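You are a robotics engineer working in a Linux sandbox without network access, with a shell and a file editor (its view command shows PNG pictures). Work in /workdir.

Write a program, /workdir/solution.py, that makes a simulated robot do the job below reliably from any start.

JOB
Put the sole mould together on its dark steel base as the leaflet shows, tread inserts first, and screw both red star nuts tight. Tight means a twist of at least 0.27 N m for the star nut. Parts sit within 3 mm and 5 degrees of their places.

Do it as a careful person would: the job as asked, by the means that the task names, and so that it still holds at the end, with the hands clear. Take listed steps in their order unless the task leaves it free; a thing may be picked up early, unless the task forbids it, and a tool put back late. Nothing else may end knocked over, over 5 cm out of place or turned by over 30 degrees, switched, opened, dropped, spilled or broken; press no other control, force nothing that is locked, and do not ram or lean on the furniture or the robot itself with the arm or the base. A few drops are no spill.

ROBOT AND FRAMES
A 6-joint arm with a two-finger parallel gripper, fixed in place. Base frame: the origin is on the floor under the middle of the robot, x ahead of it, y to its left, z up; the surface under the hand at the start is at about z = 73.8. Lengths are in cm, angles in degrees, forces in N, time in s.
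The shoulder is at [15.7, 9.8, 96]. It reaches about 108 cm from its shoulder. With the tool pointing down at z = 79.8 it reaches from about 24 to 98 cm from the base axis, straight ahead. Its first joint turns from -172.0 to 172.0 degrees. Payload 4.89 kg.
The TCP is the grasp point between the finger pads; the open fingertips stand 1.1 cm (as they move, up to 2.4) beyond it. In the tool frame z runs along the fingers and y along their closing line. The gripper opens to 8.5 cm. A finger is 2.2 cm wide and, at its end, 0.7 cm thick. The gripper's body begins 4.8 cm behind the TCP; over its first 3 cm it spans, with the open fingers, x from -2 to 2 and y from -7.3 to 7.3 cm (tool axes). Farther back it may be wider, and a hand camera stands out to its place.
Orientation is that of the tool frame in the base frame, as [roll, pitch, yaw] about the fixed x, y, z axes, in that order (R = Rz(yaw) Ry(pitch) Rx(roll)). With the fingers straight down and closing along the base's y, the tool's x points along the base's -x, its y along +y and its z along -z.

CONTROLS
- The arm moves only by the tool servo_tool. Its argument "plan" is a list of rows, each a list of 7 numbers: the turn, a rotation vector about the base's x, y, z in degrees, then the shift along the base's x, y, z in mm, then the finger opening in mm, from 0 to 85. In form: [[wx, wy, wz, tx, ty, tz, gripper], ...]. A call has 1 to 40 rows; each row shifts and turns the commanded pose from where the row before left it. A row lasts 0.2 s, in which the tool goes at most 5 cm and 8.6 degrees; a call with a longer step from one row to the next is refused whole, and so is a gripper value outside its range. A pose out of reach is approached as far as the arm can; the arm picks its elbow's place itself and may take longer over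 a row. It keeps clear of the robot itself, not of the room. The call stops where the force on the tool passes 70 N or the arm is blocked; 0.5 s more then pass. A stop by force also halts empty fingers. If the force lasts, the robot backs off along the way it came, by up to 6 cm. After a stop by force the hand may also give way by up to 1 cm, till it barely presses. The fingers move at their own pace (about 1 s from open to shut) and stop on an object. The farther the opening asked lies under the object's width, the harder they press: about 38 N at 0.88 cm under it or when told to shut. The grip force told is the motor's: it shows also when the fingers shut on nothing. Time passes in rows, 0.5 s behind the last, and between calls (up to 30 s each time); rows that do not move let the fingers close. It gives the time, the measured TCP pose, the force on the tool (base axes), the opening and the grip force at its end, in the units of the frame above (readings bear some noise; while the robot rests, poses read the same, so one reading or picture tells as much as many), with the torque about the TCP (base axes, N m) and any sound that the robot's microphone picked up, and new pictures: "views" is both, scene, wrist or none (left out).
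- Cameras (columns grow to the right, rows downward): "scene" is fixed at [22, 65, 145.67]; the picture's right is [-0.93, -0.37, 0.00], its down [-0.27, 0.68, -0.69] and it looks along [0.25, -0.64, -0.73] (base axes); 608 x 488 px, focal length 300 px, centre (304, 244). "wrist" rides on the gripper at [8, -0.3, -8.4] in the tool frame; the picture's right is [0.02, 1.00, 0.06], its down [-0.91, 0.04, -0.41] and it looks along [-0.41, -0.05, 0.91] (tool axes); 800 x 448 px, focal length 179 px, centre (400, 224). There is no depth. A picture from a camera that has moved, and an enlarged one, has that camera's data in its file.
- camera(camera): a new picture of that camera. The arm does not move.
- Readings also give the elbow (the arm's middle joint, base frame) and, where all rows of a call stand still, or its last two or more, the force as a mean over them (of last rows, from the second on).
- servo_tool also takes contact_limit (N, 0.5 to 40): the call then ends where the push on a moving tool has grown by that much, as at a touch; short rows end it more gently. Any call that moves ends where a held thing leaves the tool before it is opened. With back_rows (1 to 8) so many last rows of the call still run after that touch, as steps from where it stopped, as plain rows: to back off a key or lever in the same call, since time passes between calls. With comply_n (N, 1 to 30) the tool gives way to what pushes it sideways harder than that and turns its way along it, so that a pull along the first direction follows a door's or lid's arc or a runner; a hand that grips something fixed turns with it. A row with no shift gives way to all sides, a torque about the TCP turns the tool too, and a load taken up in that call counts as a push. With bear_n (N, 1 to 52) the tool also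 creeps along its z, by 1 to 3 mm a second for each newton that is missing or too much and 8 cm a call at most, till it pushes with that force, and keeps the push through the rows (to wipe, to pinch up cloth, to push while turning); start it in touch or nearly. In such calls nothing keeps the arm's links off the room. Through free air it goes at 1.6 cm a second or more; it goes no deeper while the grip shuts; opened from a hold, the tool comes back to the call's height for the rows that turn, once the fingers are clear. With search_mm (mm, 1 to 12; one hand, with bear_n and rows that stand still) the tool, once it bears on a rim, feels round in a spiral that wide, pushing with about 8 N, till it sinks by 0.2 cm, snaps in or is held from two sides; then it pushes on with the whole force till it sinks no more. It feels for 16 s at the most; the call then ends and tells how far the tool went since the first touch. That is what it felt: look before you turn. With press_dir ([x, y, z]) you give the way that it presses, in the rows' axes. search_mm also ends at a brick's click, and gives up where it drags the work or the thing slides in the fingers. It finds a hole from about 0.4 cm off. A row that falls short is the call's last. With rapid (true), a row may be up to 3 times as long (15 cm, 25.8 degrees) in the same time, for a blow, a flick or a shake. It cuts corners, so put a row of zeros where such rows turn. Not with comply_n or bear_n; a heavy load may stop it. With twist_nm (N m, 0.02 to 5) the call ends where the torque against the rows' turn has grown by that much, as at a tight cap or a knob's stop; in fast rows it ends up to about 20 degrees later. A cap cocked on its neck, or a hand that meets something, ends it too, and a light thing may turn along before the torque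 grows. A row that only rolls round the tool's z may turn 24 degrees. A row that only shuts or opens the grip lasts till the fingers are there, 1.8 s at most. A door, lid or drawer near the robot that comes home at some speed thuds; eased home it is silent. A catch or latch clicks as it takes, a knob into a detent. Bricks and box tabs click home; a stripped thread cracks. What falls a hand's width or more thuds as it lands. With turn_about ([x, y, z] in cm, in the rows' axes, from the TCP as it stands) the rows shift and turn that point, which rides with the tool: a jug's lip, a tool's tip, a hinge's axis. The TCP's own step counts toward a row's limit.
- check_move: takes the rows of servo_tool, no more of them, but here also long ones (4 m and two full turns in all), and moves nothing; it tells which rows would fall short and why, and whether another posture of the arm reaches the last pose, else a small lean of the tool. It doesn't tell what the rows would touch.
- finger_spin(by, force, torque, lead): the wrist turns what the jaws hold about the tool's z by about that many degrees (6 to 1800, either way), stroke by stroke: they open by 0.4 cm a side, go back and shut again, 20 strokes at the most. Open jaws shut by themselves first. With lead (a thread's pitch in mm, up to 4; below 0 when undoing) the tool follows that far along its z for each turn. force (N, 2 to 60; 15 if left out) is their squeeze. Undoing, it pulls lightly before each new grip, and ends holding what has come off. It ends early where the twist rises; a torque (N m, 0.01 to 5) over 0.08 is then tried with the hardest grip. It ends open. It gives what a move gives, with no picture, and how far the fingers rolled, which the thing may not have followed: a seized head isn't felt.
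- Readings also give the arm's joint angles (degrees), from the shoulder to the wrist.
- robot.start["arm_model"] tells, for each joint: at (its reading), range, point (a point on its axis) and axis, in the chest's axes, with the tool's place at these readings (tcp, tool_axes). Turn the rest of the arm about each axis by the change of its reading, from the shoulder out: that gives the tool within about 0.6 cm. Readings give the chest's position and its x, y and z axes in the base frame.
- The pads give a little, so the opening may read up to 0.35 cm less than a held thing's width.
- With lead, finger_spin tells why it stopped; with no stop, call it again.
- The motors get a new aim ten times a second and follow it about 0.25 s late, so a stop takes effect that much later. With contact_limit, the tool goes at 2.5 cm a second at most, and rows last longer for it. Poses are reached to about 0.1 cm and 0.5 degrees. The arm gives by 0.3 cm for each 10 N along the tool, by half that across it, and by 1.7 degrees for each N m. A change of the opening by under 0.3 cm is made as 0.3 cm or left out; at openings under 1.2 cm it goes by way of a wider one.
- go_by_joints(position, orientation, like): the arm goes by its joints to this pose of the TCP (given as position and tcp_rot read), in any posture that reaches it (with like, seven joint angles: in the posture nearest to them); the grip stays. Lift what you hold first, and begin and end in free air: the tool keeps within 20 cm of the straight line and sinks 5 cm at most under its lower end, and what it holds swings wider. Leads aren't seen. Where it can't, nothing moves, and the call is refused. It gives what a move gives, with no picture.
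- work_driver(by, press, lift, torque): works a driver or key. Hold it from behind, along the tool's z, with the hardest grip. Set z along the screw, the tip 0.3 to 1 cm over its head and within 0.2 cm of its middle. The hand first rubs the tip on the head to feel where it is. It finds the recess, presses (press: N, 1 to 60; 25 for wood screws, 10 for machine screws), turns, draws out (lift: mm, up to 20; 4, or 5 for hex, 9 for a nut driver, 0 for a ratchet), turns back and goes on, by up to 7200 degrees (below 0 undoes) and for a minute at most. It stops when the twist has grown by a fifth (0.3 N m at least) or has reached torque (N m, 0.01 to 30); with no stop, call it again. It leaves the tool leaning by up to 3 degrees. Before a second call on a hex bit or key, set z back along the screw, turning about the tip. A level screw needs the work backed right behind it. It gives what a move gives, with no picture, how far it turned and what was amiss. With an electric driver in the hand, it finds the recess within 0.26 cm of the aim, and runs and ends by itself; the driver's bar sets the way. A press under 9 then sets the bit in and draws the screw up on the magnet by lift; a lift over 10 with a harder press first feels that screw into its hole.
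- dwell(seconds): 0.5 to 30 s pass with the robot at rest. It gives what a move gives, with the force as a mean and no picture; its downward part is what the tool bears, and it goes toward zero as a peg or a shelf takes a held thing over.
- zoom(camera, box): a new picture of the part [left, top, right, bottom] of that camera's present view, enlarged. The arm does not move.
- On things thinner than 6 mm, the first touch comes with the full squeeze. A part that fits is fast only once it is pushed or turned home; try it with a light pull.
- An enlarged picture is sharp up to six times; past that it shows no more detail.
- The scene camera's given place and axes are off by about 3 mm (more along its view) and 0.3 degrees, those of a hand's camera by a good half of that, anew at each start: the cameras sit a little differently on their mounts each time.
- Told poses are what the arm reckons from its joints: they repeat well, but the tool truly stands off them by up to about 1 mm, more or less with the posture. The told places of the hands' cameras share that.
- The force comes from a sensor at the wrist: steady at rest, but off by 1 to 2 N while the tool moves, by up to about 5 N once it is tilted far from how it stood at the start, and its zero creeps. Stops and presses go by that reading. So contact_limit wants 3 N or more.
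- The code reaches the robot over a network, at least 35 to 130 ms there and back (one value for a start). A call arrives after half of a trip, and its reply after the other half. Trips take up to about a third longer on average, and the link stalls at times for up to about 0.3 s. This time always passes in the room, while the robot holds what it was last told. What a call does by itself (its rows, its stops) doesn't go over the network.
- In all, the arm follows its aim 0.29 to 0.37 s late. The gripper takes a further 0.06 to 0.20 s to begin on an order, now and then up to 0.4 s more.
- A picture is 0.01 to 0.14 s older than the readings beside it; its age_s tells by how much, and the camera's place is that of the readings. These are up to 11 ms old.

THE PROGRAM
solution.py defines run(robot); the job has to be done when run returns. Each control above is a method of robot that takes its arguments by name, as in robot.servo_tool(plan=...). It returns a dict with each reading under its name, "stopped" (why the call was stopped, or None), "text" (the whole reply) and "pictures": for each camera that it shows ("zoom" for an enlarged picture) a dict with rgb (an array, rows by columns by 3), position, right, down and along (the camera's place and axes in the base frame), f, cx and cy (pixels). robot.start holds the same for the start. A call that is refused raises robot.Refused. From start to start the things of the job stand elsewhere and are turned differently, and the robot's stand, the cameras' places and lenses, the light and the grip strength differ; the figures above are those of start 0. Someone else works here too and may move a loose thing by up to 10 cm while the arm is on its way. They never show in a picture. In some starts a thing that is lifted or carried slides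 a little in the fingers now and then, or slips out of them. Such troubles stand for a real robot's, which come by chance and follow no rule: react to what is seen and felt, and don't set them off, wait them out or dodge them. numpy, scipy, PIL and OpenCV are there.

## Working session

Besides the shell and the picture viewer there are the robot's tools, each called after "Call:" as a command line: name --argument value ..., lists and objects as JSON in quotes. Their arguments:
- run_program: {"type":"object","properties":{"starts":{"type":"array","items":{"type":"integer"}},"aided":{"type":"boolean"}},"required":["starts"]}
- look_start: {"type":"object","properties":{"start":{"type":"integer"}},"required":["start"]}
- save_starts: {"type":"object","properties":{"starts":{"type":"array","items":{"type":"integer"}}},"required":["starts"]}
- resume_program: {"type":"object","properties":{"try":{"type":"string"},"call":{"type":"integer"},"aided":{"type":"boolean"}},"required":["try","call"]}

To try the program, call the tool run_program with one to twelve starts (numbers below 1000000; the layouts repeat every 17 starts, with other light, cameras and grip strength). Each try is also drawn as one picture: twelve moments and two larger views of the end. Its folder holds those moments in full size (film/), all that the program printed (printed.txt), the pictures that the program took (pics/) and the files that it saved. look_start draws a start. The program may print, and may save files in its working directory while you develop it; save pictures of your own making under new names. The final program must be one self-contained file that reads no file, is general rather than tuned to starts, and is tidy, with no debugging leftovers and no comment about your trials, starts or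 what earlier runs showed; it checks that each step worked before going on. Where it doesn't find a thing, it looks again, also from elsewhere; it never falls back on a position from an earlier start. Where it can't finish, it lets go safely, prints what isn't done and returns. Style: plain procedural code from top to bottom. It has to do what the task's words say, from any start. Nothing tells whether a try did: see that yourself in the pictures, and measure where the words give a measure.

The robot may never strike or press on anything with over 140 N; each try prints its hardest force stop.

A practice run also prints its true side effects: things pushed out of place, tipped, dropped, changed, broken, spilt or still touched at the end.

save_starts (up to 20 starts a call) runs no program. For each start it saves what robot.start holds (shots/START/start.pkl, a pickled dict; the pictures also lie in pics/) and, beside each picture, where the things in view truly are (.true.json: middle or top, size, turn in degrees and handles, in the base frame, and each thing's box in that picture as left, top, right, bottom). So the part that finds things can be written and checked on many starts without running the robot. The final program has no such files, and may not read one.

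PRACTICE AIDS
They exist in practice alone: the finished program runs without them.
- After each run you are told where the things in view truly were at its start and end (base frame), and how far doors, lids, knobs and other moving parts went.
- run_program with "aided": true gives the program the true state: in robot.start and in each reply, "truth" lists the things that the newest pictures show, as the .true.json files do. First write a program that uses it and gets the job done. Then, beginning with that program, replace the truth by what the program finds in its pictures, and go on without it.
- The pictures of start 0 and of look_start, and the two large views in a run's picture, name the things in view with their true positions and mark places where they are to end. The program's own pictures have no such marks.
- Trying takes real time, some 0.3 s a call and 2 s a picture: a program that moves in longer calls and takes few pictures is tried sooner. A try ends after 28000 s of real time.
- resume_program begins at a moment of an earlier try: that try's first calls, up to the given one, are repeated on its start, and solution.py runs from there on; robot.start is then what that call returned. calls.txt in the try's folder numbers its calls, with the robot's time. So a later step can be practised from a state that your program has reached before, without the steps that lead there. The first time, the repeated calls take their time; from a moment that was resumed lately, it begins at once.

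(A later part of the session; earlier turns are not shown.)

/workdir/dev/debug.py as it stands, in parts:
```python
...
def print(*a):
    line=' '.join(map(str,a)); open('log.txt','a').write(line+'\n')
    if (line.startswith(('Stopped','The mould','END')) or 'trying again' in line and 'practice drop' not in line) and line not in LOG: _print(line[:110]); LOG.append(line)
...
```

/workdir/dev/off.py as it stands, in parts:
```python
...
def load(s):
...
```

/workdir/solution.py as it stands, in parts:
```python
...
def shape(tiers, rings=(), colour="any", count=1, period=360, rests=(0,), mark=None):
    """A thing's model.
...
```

Call:
run_program --starts '[129,130,131,132,133,134]'

```text
start 129: the program ran to its end; ended at 1346 s after 616 calls; force stops 0; side effects: none; picture: runs/043_start129/film.png
truly, at the start (base frame, cm): toe tread insert middle [49.6, 4.6, 73.5], turned 162.0 degrees; waist tread insert middle [87.7, 51.0, 73.5], turned 40.0 degrees; heel tread insert middle [78.0, 0.0, 73.5], turned 98.0 degrees; copper size slug middle [57.2, 43.5, 73.7], turned -137.0 degrees; green dotted mould wall middle [79.0, -15.4, 73.7], turned 88.0 degrees; orange dotted mould wall middle [49.8, 25.2, 73.7], turned 82.0 degrees; mould top plate middle [50.7, -29.7, 74.2], turned -121.0 degrees; guide pin middle [78.8, 44.4, 75.9], turned -177.0 degrees; guide pin middle [79.0, 39.4, 75.9], turned -177.0 degrees; vent pin middle [65.5, 27.3, 74.1], turned -163.0 degrees; sprue bush middle [76.7, 10.8, 74.6], turned 73.0 degrees; clamp collar middle [56.0, -5.4, 73.5], turned 68.0 degrees; guide pin middle [86.9, -19.3, 75.9], turned -177.0 degrees; guide pin middle [87.1, -24.3, 75.9], turned -177.0 degrees; vent pin middle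 [86.0, 4.0, 74.1], turned -176.0 degrees; clamp collar middle [62.9, 25.8, 73.5], turned 142.0 degrees
truly, at the end (base frame, cm): green dotted mould wall middle [63.4, 4.1, 76.1], turned -87.0 degrees; orange dotted mould wall middle [69.1, 4.4, 76.1], turned -87.0 degrees; mould top plate middle [66.2, 4.3, 78.0], turned -87.0 degrees; guide pin middle [61.5, 11.0, 76.1], turned 168.0 degrees; guide pin middle [70.3, 11.5, 76.1], turned 169.0 degrees; vent pin middle [66.0, 9.5, 77.8], turned 96.0 degrees; sprue bush middle [66.2, 4.3, 78.7], turned 61.0 degrees; clamp collar middle [66.7, -6.8, 78.1], turned 70.0 degrees; guide pin middle [71.0, -2.6, 76.2], turned -163.0 degrees; guide pin middle [62.1, -3.0, 76.2], turned -162.0 degrees; vent pin middle [66.4, -0.9, 77.8], turned 128.0 degrees; star nut middle [65.7, 15.3, 79.6], turned 2.0 degrees; star nut middle [66.8, -6.9, 79.6], turned -145.0 degrees; mould leaflet middle [97.6, 5.7, 86.3], turned -87.0 degrees
size slug: the fingers did not close on it; trying again
top plate: it could not be lifted; trying again
The mould is assembled and both star nuts are tight.

start 130: the program ran to its end; ended at 1289 s after 546 calls; force stops 0; side effects: none; picture: runs/043_start130/film.png
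truly, at the start (base frame, cm): toe tread insert middle [43.6, 62.6, 74.5], turned 16.0 degrees; waist tread insert middle [33.8, 57.9, 74.5], turned -131.0 degrees; heel tread insert middle [60.8, 28.7, 74.5], turned 112.0 degrees; copper size slug middle [43.1, 44.3, 74.7], turned 3.0 degrees; green dotted mould wall middle [92.6, -25.4, 74.7], turned 71.0 degrees; orange dotted mould wall middle [38.8, 27.4, 74.7], turned -78.0 degrees; mould top plate middle [41.1, -32.2, 75.2], turned 176.0 degrees; guide pin middle [65.0, 50.3, 76.9], turned -173.0 degrees; guide pin middle [65.5, 45.4, 76.9], turned -173.0 degrees; vent pin middle [48.9, 36.6, 75.0], turned 69.0 degrees; sprue bush middle [66.4, 24.5, 75.6], turned -16.0 degrees; clamp collar middle [53.8, 63.9, 74.5], turned 21.0 degrees; guide pin middle [77.3, -12.7, 76.9], turned -173.0 degrees; guide pin middle [77.9, -17.6, 76.9], turned -173.0 degrees; vent pin middle [54.1, -12.5, 75.0], turned -23.0 degrees; clamp collar middle [71.5, -18.9, 74.5], turned 61.0 degrees
truly, at the end (base frame, cm): green dotted mould wall middle [52.3, 9.2, 77.1], turned -83.0 degrees; orange dotted mould wall middle [58.0, 9.8, 77.1], turned -83.0 degrees; mould top plate middle [55.1, 9.4, 79.0], turned 97.0 degrees; guide pin middle [49.9, 15.9, 77.1], turned 157.0 degrees; guide pin middle [58.7, 16.9, 77.1], turned 172.0 degrees; vent pin middle [54.5, 14.6, 78.8], turned -31.0 degrees; sprue bush middle [55.1, 9.5, 79.7], turned -40.0 degrees; clamp collar middle [56.3, -1.6, 79.1], turned -45.0 degrees; guide pin middle [60.3, 3.0, 77.1], turned 97.0 degrees; guide pin middle [51.6, 2.0, 77.1], turned -159.0 degrees; vent pin middle [55.7, 4.3, 78.8], turned -58.0 degrees; clamp collar middle [53.8, 20.5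, 79.1], turned 97.0 degrees; star nut middle [56.4, -1.6, 80.6], turned 0.0 degrees; star nut middle [53.8, 20.4, 80.6], turned 161.0 degrees; mould leaflet middle [83.4, 12.2, 87.3], turned -86.0 degrees
size slug: the fingers did not close on it; trying again
The mould is assembled and both star nuts are tight.

start 131: the program ran to its end; ended at 1365 s after 593 calls; force stops 0; side effects: none; picture: runs/043_start131/film.png
truly, at the start (base frame, cm): toe tread insert middle [79.2, 1.3, 73.5], turned 13.0 degrees; waist tread insert middle [89.3, 39.7, 73.5], turned -156.0 degrees; heel tread insert middle [69.8, 37.7, 73.5], turned -171.0 degrees; copper size slug middle [88.2, -38.2, 73.7], turned -48.0 degrees; green dotted mould wall middle [96.3, 24.1, 73.7], turned -113.0 degrees; orange dotted mould wall middle [66.2, -43.2, 73.7], turned -116.0 degrees; mould top plate middle [48.7, -45.8, 74.2], turned -110.0 degrees; guide pin middle [85.1, 29.3, 75.9], turned 174.0 degrees; guide pin middle [84.5, 24.3, 75.9], turned 174.0 degrees; sprue bush middle [50.3, 9.9, 74.6], turned 108.0 degrees; clamp collar middle [78.7, -13.1, 73.5], turned -16.0 degrees; guide pin middle [83.0, -34.9, 75.9], turned 174.0 degrees; guide pin middle [82.5, -39.8, 75.9], turned 174.0 degrees; vent pin middle [59.7, -28.2, 74.0], turned -121.0 degrees; clamp collar middle [61.2, 15.5, 73.5], turned -179.0 degrees; star nut middle [49.1, -7.8, 74.1], turned 55.0 degrees
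truly, at the end (base frame, cm): green dotted mould wall middle [63.4, -8.0, 76.1], turned -96.0 degrees; orange dotted mould wall middle [69.2, -8.7, 76.1], turned -97.0 degrees; mould top plate middle [66.3, -8.3, 78.0], turned -96.0 degrees; guide pin middle [62.7, -0.9, 76.1], turned 140.0 degrees; guide pin middle [71.5, -1.9, 76.1], turned 159.0 degrees; vent pin middle [66.8, -3.1, 77.8], turned -23.0 degrees; sprue bush middle [66.3, -8.3, 78.7], turned 109.0 degrees; clamp collar middle [65.1, -19.5, 78.1], turned -38.0 degrees; guide pin middle [69.9, -15.8, 76.1], turned -55.0 degrees; guide pin middle [61.2, -14.8, 76.1], turned -172.0 degrees; vent pin middle [65.7, -13.4, 77.8], turned -158.0 degrees; star nut middle [67.5, 2.7, 79.6], turned -171.0 degrees; star nut middle [65.1, -19.4, 79.6], turned 149.0 degrees; mould leaflet middle [95.9, -9.3, 86.3], turned -97.0 degrees
guide pin: the arm stopped in row 11: the held thing left the tool; the commanded pose is now the measured one; trying again
The mould is assembled and both star nuts are tight.

start 132: the program ran to its end; ended at 1311 s after 564 calls; force stops 0; side effects: none; picture: runs/043_start132/film.png
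truly, at the start (base frame, cm): toe tread insert middle [38.4, 19.3, 73.6], turned -164.0 degrees; waist tread insert middle [50.6, 38.8, 73.6], turned -1.0 degrees; heel tread insert middle [74.2, -19.4, 73.6], turned 100.0 degrees; copper size slug middle [70.9, -13.2, 73.8], turned 84.0 degrees; green dotted mould wall middle [67.7, -41.1, 73.8], turned 74.0 degrees; orange dotted mould wall middle [56.1, 10.9, 73.8], turned -7.0 degrees; mould top plate middle [48.2, -27.0, 74.3], turned -39.0 degrees; guide pin middle [70.8, 32.7, 76.0], turned -177.0 degrees; guide pin middle [71.0, 27.7, 76.0], turned -177.0 degrees; vent pin middle [58.3, 41.3, 74.1], turned -179.0 degrees; sprue bush middle [50.7, 17.9, 74.7], turned 162.0 degrees; clamp collar middle [82.8, 17.9, 73.6], turned 103.0 degrees; guide pin middle [79.0, -31.0, 76.0], turned -177.0 degrees; guide pin middle [79.3, -36.0, 76.0], turned -177.0 degrees; vent pin middle [66.8, -26.4, 74.1], turned -11.0 degrees; clamp collar middle [65.1, 48.2, 73.6], turned 99.0 degrees
truly, at the end (base frame, cm): green dotted mould wall middle [55.5, -7.6, 76.2], turned -87.0 degrees; orange dotted mould wall middle [61.2, -7.4, 76.2], turned -88.0 degrees; mould top plate middle [58.2, -7.4, 78.1], turned -87.0 degrees; guide pin middle [53.6, -0.7, 76.2], turned 152.0 degrees; guide pin middle [62.4, -0.3, 76.2], turned 149.0 degrees; vent pin middle [58.5, -12.6, 77.9], turned 101.0 degrees; sprue bush middle [58.3, -7.4, 78.8], turned 136.0 degrees; guide pin middle [63.0, -14.2, 76.2], turned -177.0 degrees; guide pin middle [54.3, -14.7, 76.2], turned -162.0 degrees; vent pin middle [58.0, -2.2, 77.9], turned -57.0 degrees; clamp collar middle [58.8, -18.6, 78.2], turned 41.0 degrees; star nut middle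 [58.9, -18.6, 79.7], turned -14.0 degrees; star nut middle [57.7, 3.6, 79.7], turned -168.0 degrees; mould leaflet middle [89.6, -5.9, 86.4], turned -87.0 degrees
heel insert: the fingers did not close on it; trying again
The mould is assembled and both star nuts are tight.

start 133: the program ran to its end; ended at 1623 s after 704 calls; force stops 0; side effects: none; picture: runs/043_start133/film.png
truly, at the start (base frame, cm): toe tread insert middle [64.9, 42.1, 74.3], turned 88.0 degrees; waist tread insert middle [85.8, 28.3, 74.3], turned -13.0 degrees; heel tread insert middle [72.9, 1.3, 74.3], turned 137.0 degrees; copper size slug middle [43.1, 28.3, 74.5], turned 57.0 degrees; green dotted mould wall middle [41.9, 3.1, 74.6], turned -34.0 degrees; orange dotted mould wall middle [72.7, -43.2, 74.6], turned -111.0 degrees; mould top plate middle [45.5, -20.7, 75.1], turned -4.0 degrees; guide pin middle [73.2, 40.2, 76.8], turned -178.0 degrees; guide pin middle [73.4, 35.2, 76.8], turned -178.0 degrees; vent pin middle [50.4, 8.5, 74.9], turned 83.0 degrees; sprue bush middle [63.9, 36.5, 75.5], turned -3.0 degrees; clamp collar middle [64.6, 21.6, 74.3], turned 46.0 degrees; guide pin middle [80.7, -23.6, 76.8], turned -178.0 degrees; guide pin middle [80.9, -28.6, 76.8], turned -178.0 degrees; vent pin middle [73.4, -4.4, 74.9], turned -128.0 degrees; clamp collar middle [69.4, 10.1, 74.3], turned 22.0 degrees
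truly, at the end (base frame, cm): green dotted mould wall middle [57.4, 0.2, 77.0], turned -87.0 degrees; orange dotted mould wall middle [63.1, 0.4, 77.0], turned -88.0 degrees; mould top plate middle [60.2, 0.2, 78.9], turned -87.0 degrees; guide pin middle [55.6, 7.0, 77.0], turned 151.0 degrees; guide pin middle [64.4, 7.4, 77.0], turned 177.0 degrees; vent pin middle [60.5, -4.9, 78.7], turned -9.0 degrees; sprue bush middle [60.3, 0.3, 79.6], turned -30.0 degrees; clamp collar middle [60.6, -10.9, 78.9], turned 2.0 degrees; guide pin middle [64.9, -6.7, 77.0], turned -163.0 degrees; guide pin middle [56.1, -7.0, 77.0], turned -178.0 degrees; vent pin middle [60.0, 5.4, 78.7], turned 174.0 degrees; clamp collar middle [59.9, 11.3, 78.9], turned 25.0 degrees; star nut middle [59.8, 11.3, 80.4], turned -5.0 degrees; star nut middle [60.7, -10.9, 80.4], turned -14.0 degrees; mould leaflet middle [91.6, 1.4, 87.2], turned -88.0 degrees
waist insert: it is no longer where it was; trying again
waist insert: it is no longer where it was; trying again
size slug: the fingers did not close on it; trying again
The mould is assembled and both star nuts are tight.

start 134: the program ran to its end; ended at 1329 s after 569 calls; force stops 0; side effects: none; picture: runs/043_start134/film.png
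truly, at the start (base frame, cm): toe tread insert middle [68.6, 36.1, 74.8], turned -152.0 degrees; waist tread insert middle [79.4, 45.1, 74.8], turned 164.0 degrees; heel tread insert middle [91.3, -38.8, 74.8], turned 58.0 degrees; copper size slug middle [54.6, -17.3, 75.0], turned -173.0 degrees; green dotted mould wall middle [75.2, 15.9, 75.0], turned -74.0 degrees; orange dotted mould wall middle [77.4, -41.5, 75.0], turned -88.0 degrees; mould top plate middle [56.6, -48.3, 75.5], turned -54.0 degrees; guide pin middle [83.0, 30.9, 77.2], turned 177.0 degrees; guide pin middle [82.8, 25.9, 77.2], turned 177.0 degrees; vent pin middle [67.5, 17.6, 75.3], turned 76.0 degrees; sprue bush middle [71.1, 30.4, 75.9], turned -9.0 degrees; clamp collar middle [77.5, -17.5, 74.8], turned -137.0 degrees; guide pin middle [84.8, -33.3, 77.2], turned 177.0 degrees; guide pin middle [84.6, -38.3, 77.2], turned 177.0 degrees; vent pin middle [62.9, -26.3, 75.3], turned 150.0 degrees; clamp collar middle [75.1, -6.2, 74.8], turned -33.0 degrees
truly, at the end (base frame, cm): green dotted mould wall middle [63.8, -7.6, 77.4], turned -93.0 degrees; orange dotted mould wall middle [69.5, -8.0, 77.4], turned -93.0 degrees; mould top plate middle [66.6, -7.9, 79.3], turned -93.0 degrees; guide pin middle [62.5, -0.6, 77.4], turned 147.0 degrees; guide pin middle [71.3, -1.0, 77.4], turned 145.0 degrees; vent pin middle [66.4, -13.1, 79.1], turned -157.0 degrees; sprue bush middle [66.6, -7.8, 80.0], turned -43.0 degrees; clamp collar middle [66.0, -18.9, 79.4], turned -142.0 degrees; guide pin middle [70.7, -15.1, 77.4], turned -157.0 degrees; guide pin middle [61.9, -14.6, 77.4], turned 176.0 degrees; vent pin middle [66.9, -2.6, 79.1], turned 101.0 degrees; star nut middle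 [67.1, 3.3, 80.9], turned 103.0 degrees; star nut middle [66.0, -18.9, 80.9], turned 170.0 degrees; mould leaflet middle [93.3, -8.6, 87.6], turned -90.0 degrees
The mould is assembled and both star nuts are tight.
```

View /workdir/runs/043_start131/film.png

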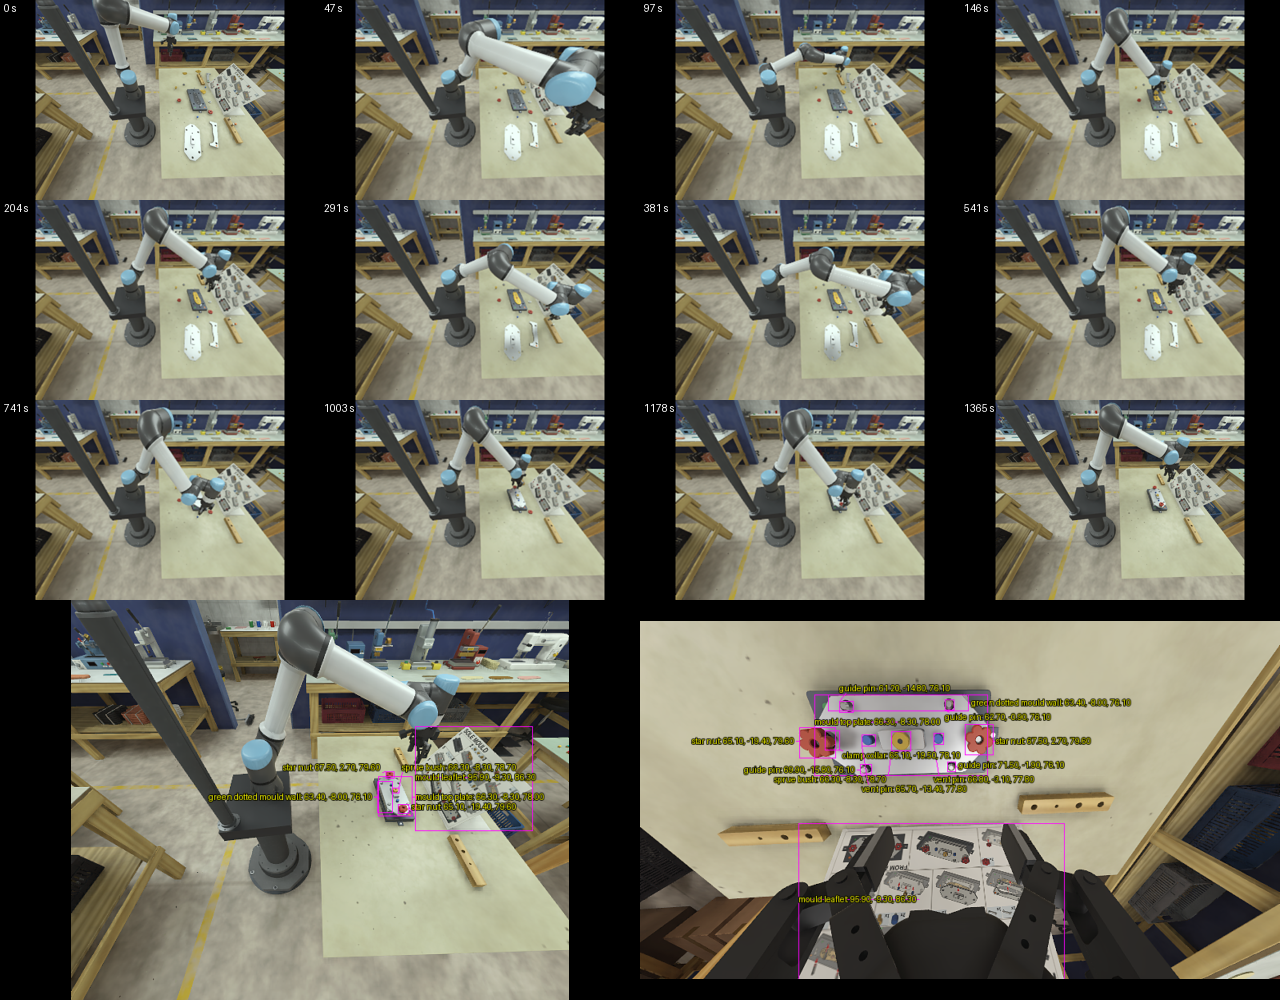

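```bash
cd /workdir && md5sum solution.py && ls runs/043_start131 runs/043_start131/film && for d in runs/042_start* runs/043_start*; do echo "== $d"; cat $d/printed.txt; done; tail -12 runs/043_start131/calls.txt | cut -c1-400
```

```text
25ef7dbce3796154db886600a9820cff  solution.py
runs/043_start131:
calls.txt
film
film.png
pics
printed.txt
solution.py

runs/043_start131/film:
00_0s.png
01_47s.png
02_97s.png
03_146s.png
04_204s.png
05_291s.png
06_381s.png
07_541s.png
08_741s.png
09_1003s.png
10_1178s.png
11_1365s.png
== runs/042_start123
The mould is assembled and both star nuts are tight.
== runs/042_start124
collar: the fingers did not close on it; trying again
The mould is assembled and both star nuts are tight.
== runs/042_start125
heel insert: the fingers did not close on it; trying again
The mould is assembled and both star nuts are tight.
== runs/042_start126
orange wall: the arm stopped in row 5: the held thing left the tool; the commanded pose is now the measured one; trying again
The mould is assembled and both star nuts are tight.
== runs/042_start127
The mould is assembled and both star nuts are tight.
== runs/042_start128
top plate: the fingers did not close on it; trying again
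The mould is assembled and both star nuts are tight.
== runs/043_start129
size slug: the fingers did not close on it; trying again
top plate: it could not be lifted; trying again
The mould is assembled and both star nuts are tight.
== runs/043_start130
size slug: the fingers did not close on it; trying again
The mould is assembled and both star nuts are tight.
== runs/043_start131
guide pin: the arm stopped in row 11: the held thing left the tool; the commanded pose is now the measured one; trying again
The mould is assembled and both star nuts are tight.
== runs/043_start132
heel insert: the fingers did not close on it; trying again
The mould is assembled and both star nuts are tight.
== runs/043_start133
waist insert: it is no longer where it was; trying again
waist insert: it is no longer where it was; trying again
size slug: the fingers did not close on it; trying again
The mould is assembled and both star nuts are tight.
== runs/043_start134
The mould is assembled and both star nuts are tight.
582 1338.2 s servo_tool
583 1340.1 s servo_tool
584 1353.5 s finger_spin
585 1354.6 s servo_tool
586 1356.7 s servo_tool
587 1356.8 s zoom
588 1359.2 s servo_tool
589 1360.5 s servo_tool
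590 1360.6 s zoom
591 1362.7 s servo_tool
592 1362.7 s zoom
593 1364.7 s servo_tool
```

```bash
cd /workdir && ls runs/043_start131/pics | wc -l && ls runs/043_start131/pics | head -20 && f=$(ls runs/043_start131/pics/*.json | sed -n 30p) && echo $f && cat $f && echo && cat src/80_run.py | grep -v '#DBG'
```

```text
276
000_scene.json
000_scene.png
000_wrist.json
000_wrist.png
002_zoom.json
002_zoom.png
005_zoom.json
005_zoom.png
007_zoom.json
007_zoom.png
010_zoom.json
010_zoom.png
012_zoom.json
012_zoom.png
015_zoom.json
015_zoom.png
017_zoom.json
017_zoom.png
020_zoom.json
020_zoom.png
runs/043_start131/pics/087_zoom.json
{"position": [65.58, -11.5, 88.43], "right": [-0.9931, 0.1004, 0.061], "down": [0.1172, 0.876, 0.4679], "along": [-0.0065, 0.4718, -0.8817], "f": 923.0, "cx": 478.6, "cy": 38.1, "age_s": 0.126}

# ---------------------------------------------------------------- the job

TREAD = ("waist insert", "heel insert", "toe insert", "size slug")
LID = ("top plate", "vent pin", "sprue bush")


def prepare(robot):
    """Calibrate the camera, and find what is on the table."""
    picture = robot.start["pictures"]["wrist"]
    eye.mount, eye.error = inverse(arm.at) @ camera_pose(picture), np.eye(4)
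    eye.f, eye.size = picture["f"], np.array(picture["rgb"].shape[1::-1])
    find_base()
    review(survey())


def withdraw():
    """Set down what may still be held, and take the hand clear of the work."""
    if arm.held:
        move(raised(arm.aim, bench.level - arm.aim[2, 3]), step=3, contact_limit=6)
        let_go()
    move(within_reach(raised(arm.aim, max(0, 950 - arm.aim[2, 3]))), rest=3)


def run(robot):
    """Do the job in the leaflet's order; earlier parts are checked again after each stage."""
    arm.robot = robot
    note(robot.start)
    arm.aim, arm.grip, arm.held, arm.knocked = arm.at.copy(), 85.0, None, False
    bench.base, bench.leaflet, bench.things = None, None, []
    undone = ["tightening the nuts"]
    try:
        prepare(robot)
        assemble(*TREAD, "guide pin")
        assemble(*TREAD, "guide pin", "orange wall", "green wall")
        assemble(*LID, "collar")
        assemble(*LID, "star nut")
        tighten_both()
        undone = []
        assemble(*LID, "star nut")
        print("The mould is assembled and both star nuts are tight.")
    except Exception as trouble:    # whatever went wrong, the hand still has to let go
        parts = [kind for kind in SEATS
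                 if sum(t.placed for t in things_of(kind)) < SHAPES[kind].count]
        print(f"Stopped: {trouble}. Not done: {', '.join(parts + undone)}.")
    with suppress(robot.Refused):
        withdraw()
```

```bash
cd /workdir && grep -n "finger_spin" -B45 -A30 solution.py | sed -n 1,160p
```

```text
1642-    target, depth = way.target, way.target.how.depth
1643-    for attempt in range(4):
1644-        check_hold()
1645-        goal = tool_for(way.goal)
1646-        tips = apply(goal, finger_points(round(way.width)))[:, 2].min()
1647-        drop = max(way.drop, target.how.hover, target.floor + 1 - tips)
1648-        askew = tilt_of(arm.hold) < 177 or abs(arm.hold[0, 3]) > 1.8
1649-        if drop > target.how.drop + 2 or tilt_of(goal) < 120 or target.screwed and askew:
1650-            raise Trouble("it has shifted too far in the fingers")
1651-        rim, end = goal[2, 3] + depth, goal[2, 3] + drop
1652-        if not depth:
1653-            settle(raised(goal, drop + 7), 1)
1654-            lower_to(end - 1)
1655-            return
1656-        settle(raised(goal, max(depth, drop) + 2.5), 0.3)
1657-        if lower_to(end):
1658-            return
1659-        if arm.at[2, 3] > rim - 0.7 or target.screwed or attempt:
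1660-            bear(10, search_mm=2)
1661-            if target.screwed or lower_to(end):
1662-                return
1663-        if not arm.held.shape.period and arm.at[2, 3] < rim and twist_in(end):
1664-            return
1665-        if arm.at[2, 3] < rim - depth / 2:
1666-            return    # far enough in to drop home once it is let go
1667-        move(raised(arm.aim, rim + 10 - arm.at[2, 3]), step=6, rest=3)
1668-    raise Trouble("it does not go into its seat")
1669-
1670-
1671-def set_down(way):
1672-    """After a mishap, put what is still held back where it was taken, and open the fingers."""
1673-    arm.held.score = 0.0
1674-    if holding():
1675-        miss = centre(put(arm.held, way.start)) - centre(put(arm.held, way.pick @ arm.hold))
1676-        with suppress(Trouble):
1677-            travel(raised(way.pick, 35))
1678-            settle(pose(*miss[:2], 35) @ way.pick, 0.4)
1679-    if holding():
1680-        move(raised(arm.aim, bench.level - arm.aim[2, 3]), step=3, contact_limit=6)
1681-    let_go()
1682-
1683-
1684-def spin(angle, **options):
1685-    """Screw the nut under the hand down by this angle. False if it stiffened before that."""
1686-    while angle > 30:
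1687:        reply = note(arm.robot.finger_spin(by=min(angle, 1800), lead=PITCH, **options))
1688-        arm.aim, arm.grip = arm.at.copy(), opening()
1689-        if reply["stopped"]:
1690-            return False
1691-        angle -= max(30, reply["fingers rolled"])
1692-    return True
1693-
1694-
1695-def check_place(part, goal):
1696-    """See whether the part that was just let go lies at the goal; else look closer."""
1697-    views = look_at(centre(put(part, goal)), part.shape.radius + 15).views
1698-    yaws = range(0, 60, 10) if part.kind == "star nut" else [0]
1699-    guesses = [put(part, goal @ pose(yaw=yaw)) for yaw in yaws]
1700-    fits = [fit(guess, views, (3, 3, 0.01, 0.01, 0.01, 5), neighbours(guess)) for guess in guesses]
1701-    seen = max(fits, key=lambda thing: thing.score)
1702-    part.pose, part.score = seen.pose, seen.score
1703-    if not is_at(part, goal):
1704-        examine(part)
1705-
1706-
1707-def carry(part, way):
1708-    """Take the part to its target; a star nut is run down to a little short of its seat."""
1709-    depth = way.target.how.depth
1710-    grip(part, way)
1711-    try:
1712-        x, y, z = centre(part) - centre(put(part, way.goal))
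1713-        part_way_in = part.shape.period <= 60 and np.hypot(x, y) < 1.5 and 0 < z < depth - 1
1714-        end = arm.at[2, 3] - z + max(1, way.drop)
1715-        if not (part_way_in and (way.target.screwed or twist_in(end))):
1716-            if not move(raised(arm.aim, 30), step=5, contact_limit=25):
1717-                raise Trouble("it could not be lifted")
```

```bash
cd /workdir && mkdir -p dev && cat > dev/check_inserts.py <<'EOF'
import json, glob, numpy as np, cv2
ends = {129:(66.2,4.3,76.1,-87),130:(55.1,9.5,77.1,-83),131:(66.3,-8.3,76.1,-96),
        132:(58.3,-7.4,76.2,-87),133:(60.3,0.3,77.0,-87),134:(66.6,-7.8,77.4,-93)}
S=22; W,H=28*S,13*S
def rect(png, c, z, yaw):
    j=json.load(open(png[:-4]+'.json')); im=cv2.imread(png)
    u,v=np.meshgrid((np.arange(W)-W/2)/S,-(np.arange(H)-H/2)/S)
    a=np.radians(yaw)
    P=np.stack([c[0]+u*np.cos(a)-v*np.sin(a),c[1]+u*np.sin(a)+v*np.cos(a),np.full_like(u,z)],-1)-j['position']
    d=P@j['along']; x=j['cx']+j['f']*(P@j['right'])/d; y=j['cy']+j['f']*(P@j['down'])/d
    ok=(d>0)&(x>=0)&(y>=0)&(x<im.shape[1])&(y<im.shape[0])
    out=cv2.remap(im,x.astype('f4'),y.astype('f4'),cv2.INTER_LINEAR); out[~ok]=0
    core=(abs(u)<8)&(abs(v)<3)
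    return out, ok[core].mean(), core
tiles=[]
for s,(x,y,z,yaw) in ends.items():
    best=None
    for p in sorted(glob.glob(f'runs/043_start{s}/pics/*_zoom.png')):
        out,cover,core=rect(p,(x,y),z+0.2,yaw)
        if cover<0.97: continue
        hsv=cv2.cvtColor(out,cv2.COLOR_BGR2HSV)
        brass=((hsv[...,0]>12)&(hsv[...,0]<35)&(hsv[...,1]>90))[core].mean()
        if brass>0.3: best=(p,out)
    print(s,best and best[0])
    t=best[1].copy() if best else np.zeros((H,W,3),'u1')
    cv2.putText(t,f"{s} {best[0].split('/')[-1] if best else ''}",(5,20),0,0.6,(0,255,255),2)
    tiles.append(t)
cv2.imwrite('dev/inserts_043.png',np.vstack([np.hstack(tiles[i:i+2]) for i in (0,2,4)]))
EOF
python dev/check_inserts.py; grep -n "def tighten" -A32 solution.py | sed -n 1,75p
```

```text
129 runs/043_start129/pics/359_zoom.png
130 runs/043_start130/pics/328_zoom.png
131 runs/043_start131/pics/378_zoom.png
132 runs/043_start132/pics/322_zoom.png
133 runs/043_start133/pics/453_zoom.png
134 runs/043_start134/pics/327_zoom.png
1810:def tighten(seat):
1811-    """Screw the star nut on this seat tight."""
1812-    nut = placed_at("star nut", seat)[0]
1813-    turn = wrap(heading(nut.pose[:, 0]) - heading(seat[:3, 3]), 60) + heading(seat[:3, 3])
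1814-    over = tool(*seat[:2, 3], seat[2, 3] + 9 + fingertip(36), turn)
1815-    travel(raised(over, 25))
1816-    set_grip(50)
1817-    settle(raised(over, 16), 0.3)
1818-    if not move(raised(arm.aim, -16), step=4, contact_limit=8):
1819-        raise Trouble("the fingers met something on the way down to a star nut")
1820-    arm.held, arm.hold = nut, inverse(arm.at) @ nut.pose
1821-    tight = not spin(3000, torque=TORQUE) and "torque asked" in arm.reply["stopped"]
1822-    let_go()
1823-    check_place(nut, seat)
1824-    nut.placed = is_at(nut, seat)
1825-    return tight and nut.placed
1826-
1827-
1828:def tighten_both():
1829-    """Tighten the nuts in turn, until each has also held the torque after the other."""
1830-    results = []
1831-    for seat in seats_of("star nut") * 4:
1832-        if not placed_at("star nut", seat):
1833-            install("star nut", seat)
1834-        results.append(False)
1835-        with suppress(Trouble):
1836-            results[-1] = tighten(seat)
1837-        if results[-3:] == [True] * 3:
1838-            return
1839-    raise Trouble("the star nuts do not come tight")
1840-
1841-
1842-# ---------------------------------------------------------------- the job
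1843-
1844-TREAD = ("waist insert", "heel insert", "toe insert", "size slug")
1845-LID = ("top plate", "vent pin", "sprue bush")
1846-
1847-
1848-def prepare(robot):
1849-    """Calibrate the camera, and find what is on the table."""
1850-    picture = robot.start["pictures"]["wrist"]
1851-    eye.mount, eye.error = inverse(arm.at) @ camera_pose(picture), np.eye(4)
1852-    eye.f, eye.size = picture["f"], np.array(picture["rgb"].shape[1::-1])
1853-    find_base()
1854-    review(survey())
1855-
1856-
1857-def withdraw():
1858-    """Set down what may still be held, and take the hand clear of the work."""
1859-    if arm.held:
1860-        move(raised(arm.aim, bench.level - arm.aim[2, 3]), step=3, contact_limit=6)
```

View /workdir/dev/inserts_043.png

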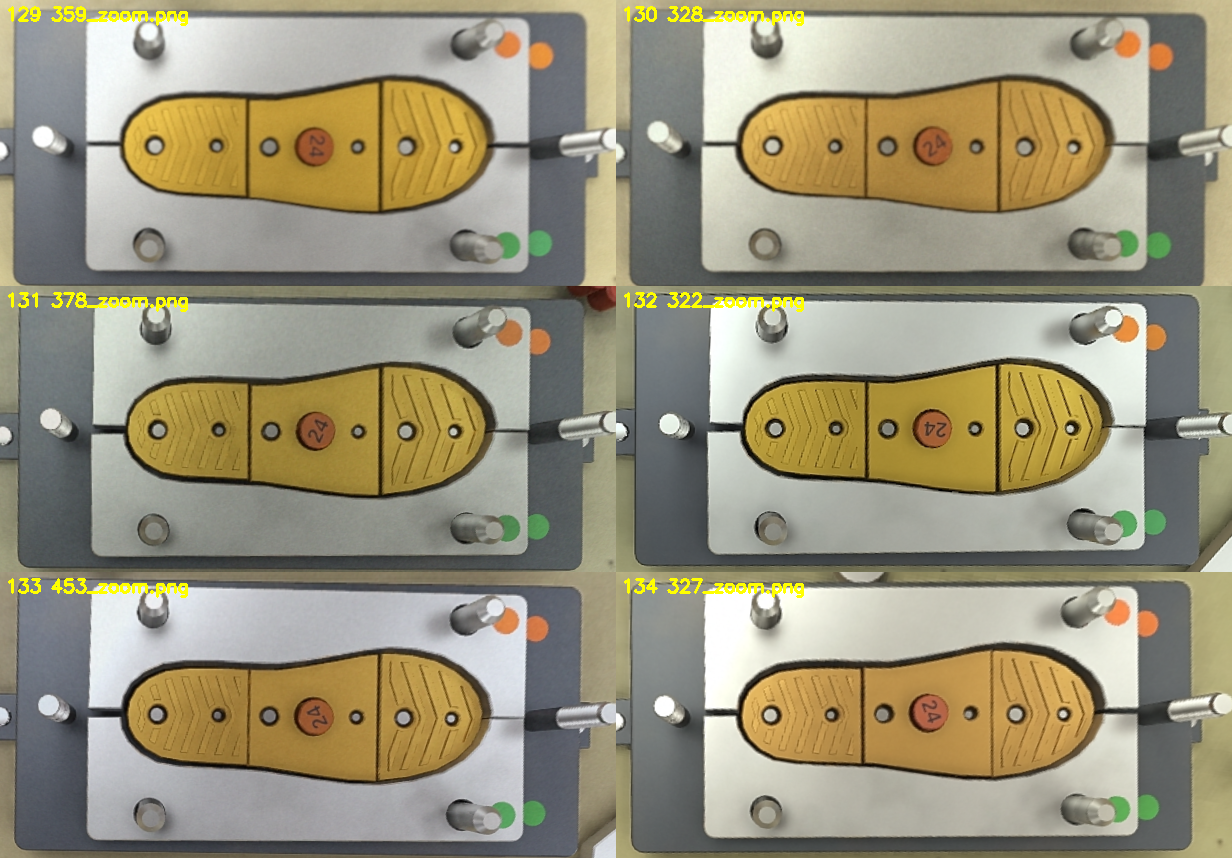

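```bash
cd /workdir && ls . dev | head -150; ls -la dev/*leaf* *leaf* 2>/dev/null; cat NOTES* notes* dev/NOTES* dev/notes* 2>/dev/null | head -80; grep -n -i "slug" solution.py
```

```text
.:
build.py
dev
lg.sh
mont.py
pics
runs
shots
solution.py
src
src_before_tidy
src_v035
src_v036
src_v042
start0

dev:
bases.pkl
cal1.py
cal2.py
cal3.py
cal4.py
cal5.py
cal6.py
canda.pkl
candb.pkl
cands.pkl
cands2.pkl
check_inserts.py
d0.npy
debug.py
e.py
e1.py
e2.py
e3.py
e4.py
e5.py
e6.py
e7.py
ed.py
hid.py
inserts_043.png
mo.py
off.py
old_eye.txt
solution_040.py
solution_042.py
t1.py
t10.py
t11.py
t12.py
t13.py
t14.py
t15.py
t16.py
t17.py
t18.py
t19.py
t2.py
t20.py
t21.py
t22.py
t23.py
t24.py
t25.py
t26.py
t27.py
t28.py
t29.py
t3.py
t30.py
t31.py
t32.py
t33.py
t4.py
t40.pkl
t40.py
t41.py
t42.pkl
t42.py
t43.py
t5.py
t50.py
t51.py
t52.py
t53.py
t54.py
t55.py
t6.py
t7.py
t8.py
tr.py
truth.pkl
vc.py
vs.py
vt.py
worlda.pkl
worldb.pkl
x0.npy
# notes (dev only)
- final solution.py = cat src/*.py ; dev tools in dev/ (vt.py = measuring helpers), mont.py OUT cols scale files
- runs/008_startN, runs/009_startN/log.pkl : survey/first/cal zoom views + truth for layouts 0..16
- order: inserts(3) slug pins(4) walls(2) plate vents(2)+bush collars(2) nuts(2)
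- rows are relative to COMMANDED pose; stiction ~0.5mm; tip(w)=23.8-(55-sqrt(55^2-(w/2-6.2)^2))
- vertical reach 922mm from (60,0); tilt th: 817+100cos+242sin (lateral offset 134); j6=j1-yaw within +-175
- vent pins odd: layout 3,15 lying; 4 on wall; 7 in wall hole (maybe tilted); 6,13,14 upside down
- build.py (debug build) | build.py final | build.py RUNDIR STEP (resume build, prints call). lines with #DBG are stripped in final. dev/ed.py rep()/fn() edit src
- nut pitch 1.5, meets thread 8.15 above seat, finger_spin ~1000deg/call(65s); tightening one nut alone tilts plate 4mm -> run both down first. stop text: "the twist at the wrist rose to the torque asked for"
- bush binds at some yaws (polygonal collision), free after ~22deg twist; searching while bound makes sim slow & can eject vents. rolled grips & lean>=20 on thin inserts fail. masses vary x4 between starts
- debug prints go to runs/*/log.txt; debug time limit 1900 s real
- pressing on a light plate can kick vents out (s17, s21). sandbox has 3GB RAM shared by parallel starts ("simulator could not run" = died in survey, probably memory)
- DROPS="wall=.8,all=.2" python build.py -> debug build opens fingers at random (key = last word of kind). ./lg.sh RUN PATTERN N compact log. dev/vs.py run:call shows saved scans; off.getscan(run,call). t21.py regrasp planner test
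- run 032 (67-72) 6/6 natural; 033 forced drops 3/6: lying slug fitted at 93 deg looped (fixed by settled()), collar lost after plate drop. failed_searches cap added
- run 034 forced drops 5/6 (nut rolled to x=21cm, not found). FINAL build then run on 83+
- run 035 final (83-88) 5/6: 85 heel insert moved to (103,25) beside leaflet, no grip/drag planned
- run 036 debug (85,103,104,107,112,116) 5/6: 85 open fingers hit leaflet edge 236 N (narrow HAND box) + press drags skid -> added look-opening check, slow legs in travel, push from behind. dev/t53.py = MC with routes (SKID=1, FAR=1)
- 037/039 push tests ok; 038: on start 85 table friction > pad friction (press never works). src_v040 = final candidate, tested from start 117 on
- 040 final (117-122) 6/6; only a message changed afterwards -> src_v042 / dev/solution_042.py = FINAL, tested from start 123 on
209:    "size slug": shape([(circle(8), 0, 13, 0.6)], [],
222:    "size slug": [(4, 0, 0)],
664:SMALL_KINDS = ["star nut", "collar", "sprue bush", "size slug", "vent pin", "guide pin"]
953:    least = SURE if thing.kind == "size slug" else SEEN    # its hole alone looks much like the slug
960:    On its side the slug looks the same either way round, so it keeps its direction.
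963:    if thing.kind == "size slug" and abs(T[2, 2]) < 0.7 and T[:, 2] @ thing.pose[:, 2] < 0:
1042:    "size slug": handling(9, 9, 5, (0, 13)),
1056:SQUAT_KINDS = (*FLAT_KINDS, "size slug", "star nut")
1199:    if part.kind == "size slug" and target.how.depth and tilt_of(part.pose) > 45:
1482:    if kind == "size slug":    # it also fits into its hole sideways
1844:TREAD = ("waist insert", "heel insert", "toe insert", "size slug")
```

```bash
cd /workdir && ls start0/pics; python - <<'EOF'
import json,glob
for f in sorted(glob.glob('shots/0/pics/*.true.json'))+sorted(glob.glob('start0/pics/*.true.json')):
    d=json.load(open(f)); print(f)
    items=d if isinstance(d,list) else d.get('things',d)
    for t in items: print('  ',t)
EOF
```

```text
000_scene.json
000_scene.png
000_wrist.json
000_wrist.png
shots/0/pics/000_scene.true.json
   {'name': 'toe tread insert', 'centre': [72.8, 40.5, 74.2], 'size': [4.7, 5.9, 0.9], 'yaw': -149.0, 'tilt': 0, 'foot_top_z': [73.8, 74.7], 'box': [146, 306, 168, 327]}
   {'name': 'waist tread insert', 'centre': [55.5, 34.2, 74.2], 'size': [5.9, 5.9, 0.9], 'yaw': -34.0, 'tilt': 0, 'foot_top_z': [73.8, 74.7], 'box': [211, 303, 239, 329]}
   {'name': 'heel tread insert', 'centre': [93.9, 25.7, 74.2], 'size': [5.5, 4.5, 0.9], 'yaw': 10.0, 'tilt': 0, 'foot_top_z': [73.8, 74.7], 'box': [123, 247, 145, 261]}
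   {'name': 'copper size slug', 'centre': [55.4, -8.9, 74.4], 'size': [1.6, 1.6, 1.3], 'yaw': 26.0, 'tilt': 0, 'foot_top_z': [73.8, 75.1]}
   {'name': 'green dotted mould wall', 'centre': [67.2, 22.8, 74.5], 'size': [19.6, 5.5, 1.4], 'yaw': -115.0, 'tilt': 0, 'foot_top_z': [73.8, 75.2], 'box': [178, 249, 245, 297]}
   {'name': 'orange dotted mould wall', 'centre': [71.4, -46.2, 74.5], 'size': [19.6, 5.5, 1.4], 'yaw': 67.0, 'tilt': 0, 'foot_top_z': [73.8, 75.2], 'box': [269, 146, 309, 169]}
   {'name': 'mould top plate', 'centre': [53.5, -35.8, 75.0], 'size': [25.4, 11.2, 2.4], 'yaw': 167.0, 'tilt': 0, 'foot_top_z': [73.8, 76.2], 'box': [292, 165, 349, 193]}
   {'name': 'guide pin', 'centre': [82.7, 34.2, 76.7], 'size': [1.2, 1.2, 5.0], 'yaw': 174.0, 'tilt': 0, 'foot_top_z': [74.2, 79.2], 'box': [136, 274, 145, 284]}
   {'name': 'guide pin', 'centre': [82.2, 29.2, 76.7], 'size': [1.2, 1.2, 5.0], 'yaw': 174.0, 'tilt': 0, 'foot_top_z': [74.2, 79.2], 'box': [150, 262, 158, 271]}
   {'name': 'sprue bush', 'centre': [92.6, 39.8, 75.4], 'size': [2.4, 2.4, 3.2], 'yaw': -55.0, 'tilt': 0, 'foot_top_z': [73.8, 77.0], 'box': [94, 282, 106, 293]}
   {'name': 'clamp collar', 'centre': [49.0, 0.8, 74.2], 'size': [2.8, 2.8, 0.9], 'yaw': 75.0, 'tilt': 0, 'foot_top_z': [73.8, 74.7], 'box': [292, 236, 301, 244]}
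   {'name': 'guide pin', 'centre': [81.2, -30.0, 76.7], 'size': [1.2, 1.2, 5.0], 'yaw': 174.0, 'tilt': 0, 'foot_top_z': [74.2, 79.2]}
   {'name': 'guide pin', 'centre': [80.7, -34.9, 76.7], 'size': [1.2, 1.2, 5.0], 'yaw': 174.0, 'tilt': 0, 'foot_top_z': [74.2, 79.2]}
   {'name': 'vent pin', 'centre': [72.8, -50.8, 74.8], 'size': [1.4, 1.4, 2.0], 'yaw': 131.0, 'tilt': 0, 'foot_top_z': [73.8, 75.8]}
   {'name': 'clamp collar', 'centre': [90.0, 35.9, 74.2], 'size': [2.8, 2.8, 0.9], 'yaw': -80.0, 'tilt': 0, 'foot_top_z': [73.8, 74.7], 'box': [115, 278, 127, 287]}
   {'name': 'star nut', 'centre': [74.4, 10.5, 74.8], 'size': [4.0, 3.7, 2.1], 'yaw': 82.0, 'tilt': 0, 'foot_top_z': [73.8, 75.9], 'box': [208, 232, 221, 242]}
shots/0/pics/000_wrist.true.json
   {'name': 'toe tread insert', 'centre': [72.8, 40.5, 74.2], 'size': [4.7, 5.9, 0.9], 'yaw': -149.0, 'tilt': 0, 'foot_top_z': [73.8, 74.7], 'box': [605, 298, 634, 315]}
   {'name': 'waist tread insert', 'centre': [55.5, 34.2, 74.2], 'size': [5.9, 5.9, 0.9], 'yaw': -34.0, 'tilt': 0, 'foot_top_z': [73.8, 74.7], 'box': [607, 234, 649, 265]}
   {'name': 'heel tread insert', 'centre': [93.9, 25.7, 74.2], 'size': [5.5, 4.5, 0.9], 'yaw': 10.0, 'tilt': 0, 'foot_top_z': [73.8, 74.7]}
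   {'name': 'copper size slug', 'centre': [55.4, -8.9, 74.4], 'size': [1.6, 1.6, 1.3], 'yaw': 26.0, 'tilt': 0, 'foot_top_z': [73.8, 75.1], 'box': [438, 236, 446, 244]}
   {'name': 'green dotted mould wall', 'centre': [67.2, 22.8, 74.5], 'size': [19.6, 5.5, 1.4], 'yaw': -115.0, 'tilt': 0, 'foot_top_z': [73.8, 75.2], 'box': [521, 262, 598, 308]}
   {'name': 'orange dotted mould wall', 'centre': [71.4, -46.2, 74.5], 'size': [19.6, 5.5, 1.4], 'yaw': 67.0, 'tilt': 0, 'foot_top_z': [73.8, 75.2], 'box': [268, 263, 313, 286]}
   {'name': 'mould top plate', 'centre': [53.5, -35.8, 75.0], 'size': [25.4, 11.2, 2.4], 'yaw': 167.0, 'tilt': 0, 'foot_top_z': [73.8, 76.2], 'box': [308, 175, 361, 269]}
   {'name': 'guide pin', 'centre': [82.7, 34.2, 76.7], 'size': [1.2, 1.2, 5.0], 'yaw': 174.0, 'tilt': 0, 'foot_top_z': [74.2, 79.2], 'box': [582, 334, 596, 344]}
   {'name': 'guide pin', 'centre': [82.2, 29.2, 76.7], 'size': [1.2, 1.2, 5.0], 'yaw': 174.0, 'tilt': 0, 'foot_top_z': [74.2, 79.2], 'box': [565, 331, 578, 344]}
   {'name': 'sprue bush', 'centre': [92.6, 39.8, 75.4], 'size': [2.4, 2.4, 3.2], 'yaw': -55.0, 'tilt': 0, 'foot_top_z': [73.8, 77.0]}
   {'name': 'clamp collar', 'centre': [49.0, 0.8, 74.2], 'size': [2.8, 2.8, 0.9], 'yaw': 75.0, 'tilt': 0, 'foot_top_z': [73.8, 74.7], 'box': [481, 211, 496, 223]}
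   {'name': 'guide pin', 'centre': [81.2, -30.0, 76.7], 'size': [1.2, 1.2, 5.0], 'yaw': 174.0, 'tilt': 0, 'foot_top_z': [74.2, 79.2], 'box': [357, 315, 363, 326]}
   {'name': 'guide pin', 'centre': [80.7, -34.9, 76.7], 'size': [1.2, 1.2, 5.0], 'yaw': 174.0, 'tilt': 0, 'foot_top_z': [74.2, 79.2], 'box': [339, 313, 347, 324]}
   {'name': 'vent pin', 'centre': [72.8, -50.8, 74.8], 'size': [1.4, 1.4, 2.0], 'yaw': 131.0, 'tilt': 0, 'foot_top_z': [73.8, 75.8], 'box': [285, 284, 292, 291]}
   {'name': 'clamp collar', 'centre': [90.0, 35.9, 74.2], 'size': [2.8, 2.8, 0.9], 'yaw': -80.0, 'tilt': 0, 'foot_top_z': [73.8, 74.7], 'box': [568, 341, 581, 348]}
   {'name': 'star nut', 'centre': [74.4, 10.5, 74.8], 'size': [4.0, 3.7, 2.1], 'yaw': 82.0, 'tilt': 0, 'foot_top_z': [73.8, 75.9]}
```

```bash
cd /workdir && ls -lat pics | tail -40; ls pics | grep -i leaf; ls runs | head -12; for d in runs/00[1-4]*; do echo $d; ls $d $d/pics | head -40; done
```

```text
total 10568
drwxr-xr-x 12 agent agent    4096 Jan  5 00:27 ..
-rw-r--r--  1 agent agent  399031 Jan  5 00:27 m122.png
drwxr-xr-x  2 agent agent    4096 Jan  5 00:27 .
-rw-r--r--  1 agent agent   91740 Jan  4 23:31 t54.png
-rw-r--r--  1 agent agent 1042685 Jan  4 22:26 t.png
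-rw-r--r--  1 agent agent 1954294 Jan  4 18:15 m1.png
-rw-r--r--  1 agent agent  300895 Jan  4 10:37 a.png
-rw-r--r--  1 agent agent 1917071 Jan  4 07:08 m3.png
-rw-r--r--  1 agent agent 1709752 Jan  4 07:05 b.png
-rw-r--r--  1 agent agent 3376591 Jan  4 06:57 m2.png
002_start0
004_start0
005_start0
006_start0
007_start0
008_start0
008_start1
008_start2
008_start3
008_start4
008_start5
008_start6
runs/002_start0
runs/002_start0:
calls.txt
film
film.png
pics
printed.txt
solution.py

runs/002_start0/pics:
000_scene.json
000_scene.png
000_wrist.json
000_wrist.png
001_zoom.json
001_zoom.png
002_zoom.json
002_zoom.png
003_zoom.json
003_zoom.png
004_zoom.json
004_zoom.png
runs/004_start0
runs/004_start0:
calls.txt
film
film.png
pics
printed.txt
solution.py

runs/004_start0/pics:
000_scene.json
000_scene.png
000_wrist.json
000_wrist.png
003_wrist.json
003_wrist.png
006_wrist.json
006_wrist.png
011_wrist.json
011_wrist.png
013_wrist.json
013_wrist.png
014_scene.json
014_scene.png
015_zoom.json
015_zoom.png
016_zoom.json
016_zoom.png
```

```bash
cd /workdir && cat mont.py; ls runs/005_start0/pics/*.png runs/006_start0/pics/*.png runs/007_start0/pics/*.png | head -100; python - <<'EOF'
import glob,cv2,numpy as np
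fs=sorted(glob.glob('runs/00[2-5]_start0/pics/*_zoom.png'))[:30]
T=[]
for f in fs:
    t=cv2.resize(cv2.imread(f),(300,180)); cv2.putText(t,f[5:8]+'/'+f.split('/')[-1][:3],(3,16),0,.55,(0,255,255),2); T.append(t)
while len(T)%5: T.append(np.zeros_like(T[0]))
cv2.imwrite('pics/early.png',np.vstack([np.hstack(T[i:i+5]) for i in range(0,len(T),5)]))
EOF
```

```text
import sys
from PIL import Image
def mont(files,out,cols,scale=1.0):
    ims=[Image.open(f).convert('RGB') for f in files]
    w=int(max(i.width for i in ims)*scale);h=int(max(i.height for i in ims)*scale)
    rows=(len(ims)+cols-1)//cols
    M=Image.new('RGB',(w*cols,h*rows))
    for k,i in enumerate(ims):
        M.paste(i.resize((int(i.width*scale),int(i.height*scale)),Image.LANCZOS),((k%cols)*w,(k//cols)*h))
    M.save(out)
if __name__=='__main__':
    mont(sys.argv[4:],sys.argv[1],int(sys.argv[2]),float(sys.argv[3]))
runs/005_start0/pics/000_scene.png
runs/005_start0/pics/000_wrist.png
runs/005_start0/pics/003_wrist.png
runs/005_start0/pics/004_zoom.png
runs/005_start0/pics/005_zoom.png
runs/005_start0/pics/006_zoom.png
runs/005_start0/pics/007_zoom.png
runs/005_start0/pics/008_zoom.png
runs/005_start0/pics/009_zoom.png
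runs/006_start0/pics/000_scene.png
runs/006_start0/pics/000_wrist.png
runs/006_start0/pics/002_zoom.png
runs/006_start0/pics/005_zoom.png
runs/006_start0/pics/007_zoom.png
runs/006_start0/pics/010_zoom.png
runs/006_start0/pics/014_zoom.png
runs/006_start0/pics/016_zoom.png
runs/006_start0/pics/018_zoom.png
runs/006_start0/pics/020_zoom.png
runs/006_start0/pics/023_zoom.png
runs/006_start0/pics/025_zoom.png
runs/006_start0/pics/027_zoom.png
runs/006_start0/pics/029_zoom.png
runs/006_start0/pics/032_zoom.png
runs/006_start0/pics/034_zoom.png
runs/006_start0/pics/036_zoom.png
runs/006_start0/pics/038_zoom.png
runs/006_start0/pics/041_zoom.png
runs/006_start0/pics/043_zoom.png
runs/006_start0/pics/046_zoom.png
runs/006_start0/pics/049_zoom.png
runs/006_start0/pics/051_zoom.png
runs/006_start0/pics/053_zoom.png
runs/006_start0/pics/056_zoom.png
runs/006_start0/pics/058_zoom.png
runs/006_start0/pics/060_zoom.png
runs/006_start0/pics/063_zoom.png
runs/006_start0/pics/065_zoom.png
runs/006_start0/pics/067_zoom.png
runs/006_start0/pics/070_zoom.png
runs/006_start0/pics/072_zoom.png
runs/006_start0/pics/074_zoom.png
runs/006_start0/pics/077_zoom.png
runs/006_start0/pics/079_zoom.png
runs/006_start0/pics/081_zoom.png
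runs/006_start0/pics/084_zoom.png
runs/006_start0/pics/086_zoom.png
runs/006_start0/pics/088_zoom.png
runs/006_start0/pics/091_zoom.png
runs/006_start0/pics/093_zoom.png
runs/006_start0/pics/095_zoom.png
runs/006_start0/pics/101_zoom.png
runs/006_start0/pics/103_zoom.png
runs/006_start0/pics/106_zoom.png
runs/006_start0/pics/108_zoom.png
runs/006_start0/pics/110_zoom.png
runs/006_start0/pics/113_zoom.png
runs/007_start0/pics/000_scene.png
runs/007_start0/pics/000_wrist.png
runs/007_start0/pics/029_zoom.png
runs/007_start0/pics/041_zoom.png
runs/007_start0/pics/047_zoom.png
runs/007_start0/pics/052_zoom.png
runs/007_start0/pics/059_zoom.png
runs/007_start0/pics/071_zoom.png
runs/007_start0/pics/074_zoom.png
runs/007_start0/pics/078_zoom.png
runs/007_start0/pics/081_zoom.png
runs/007_start0/pics/085_zoom.png
```

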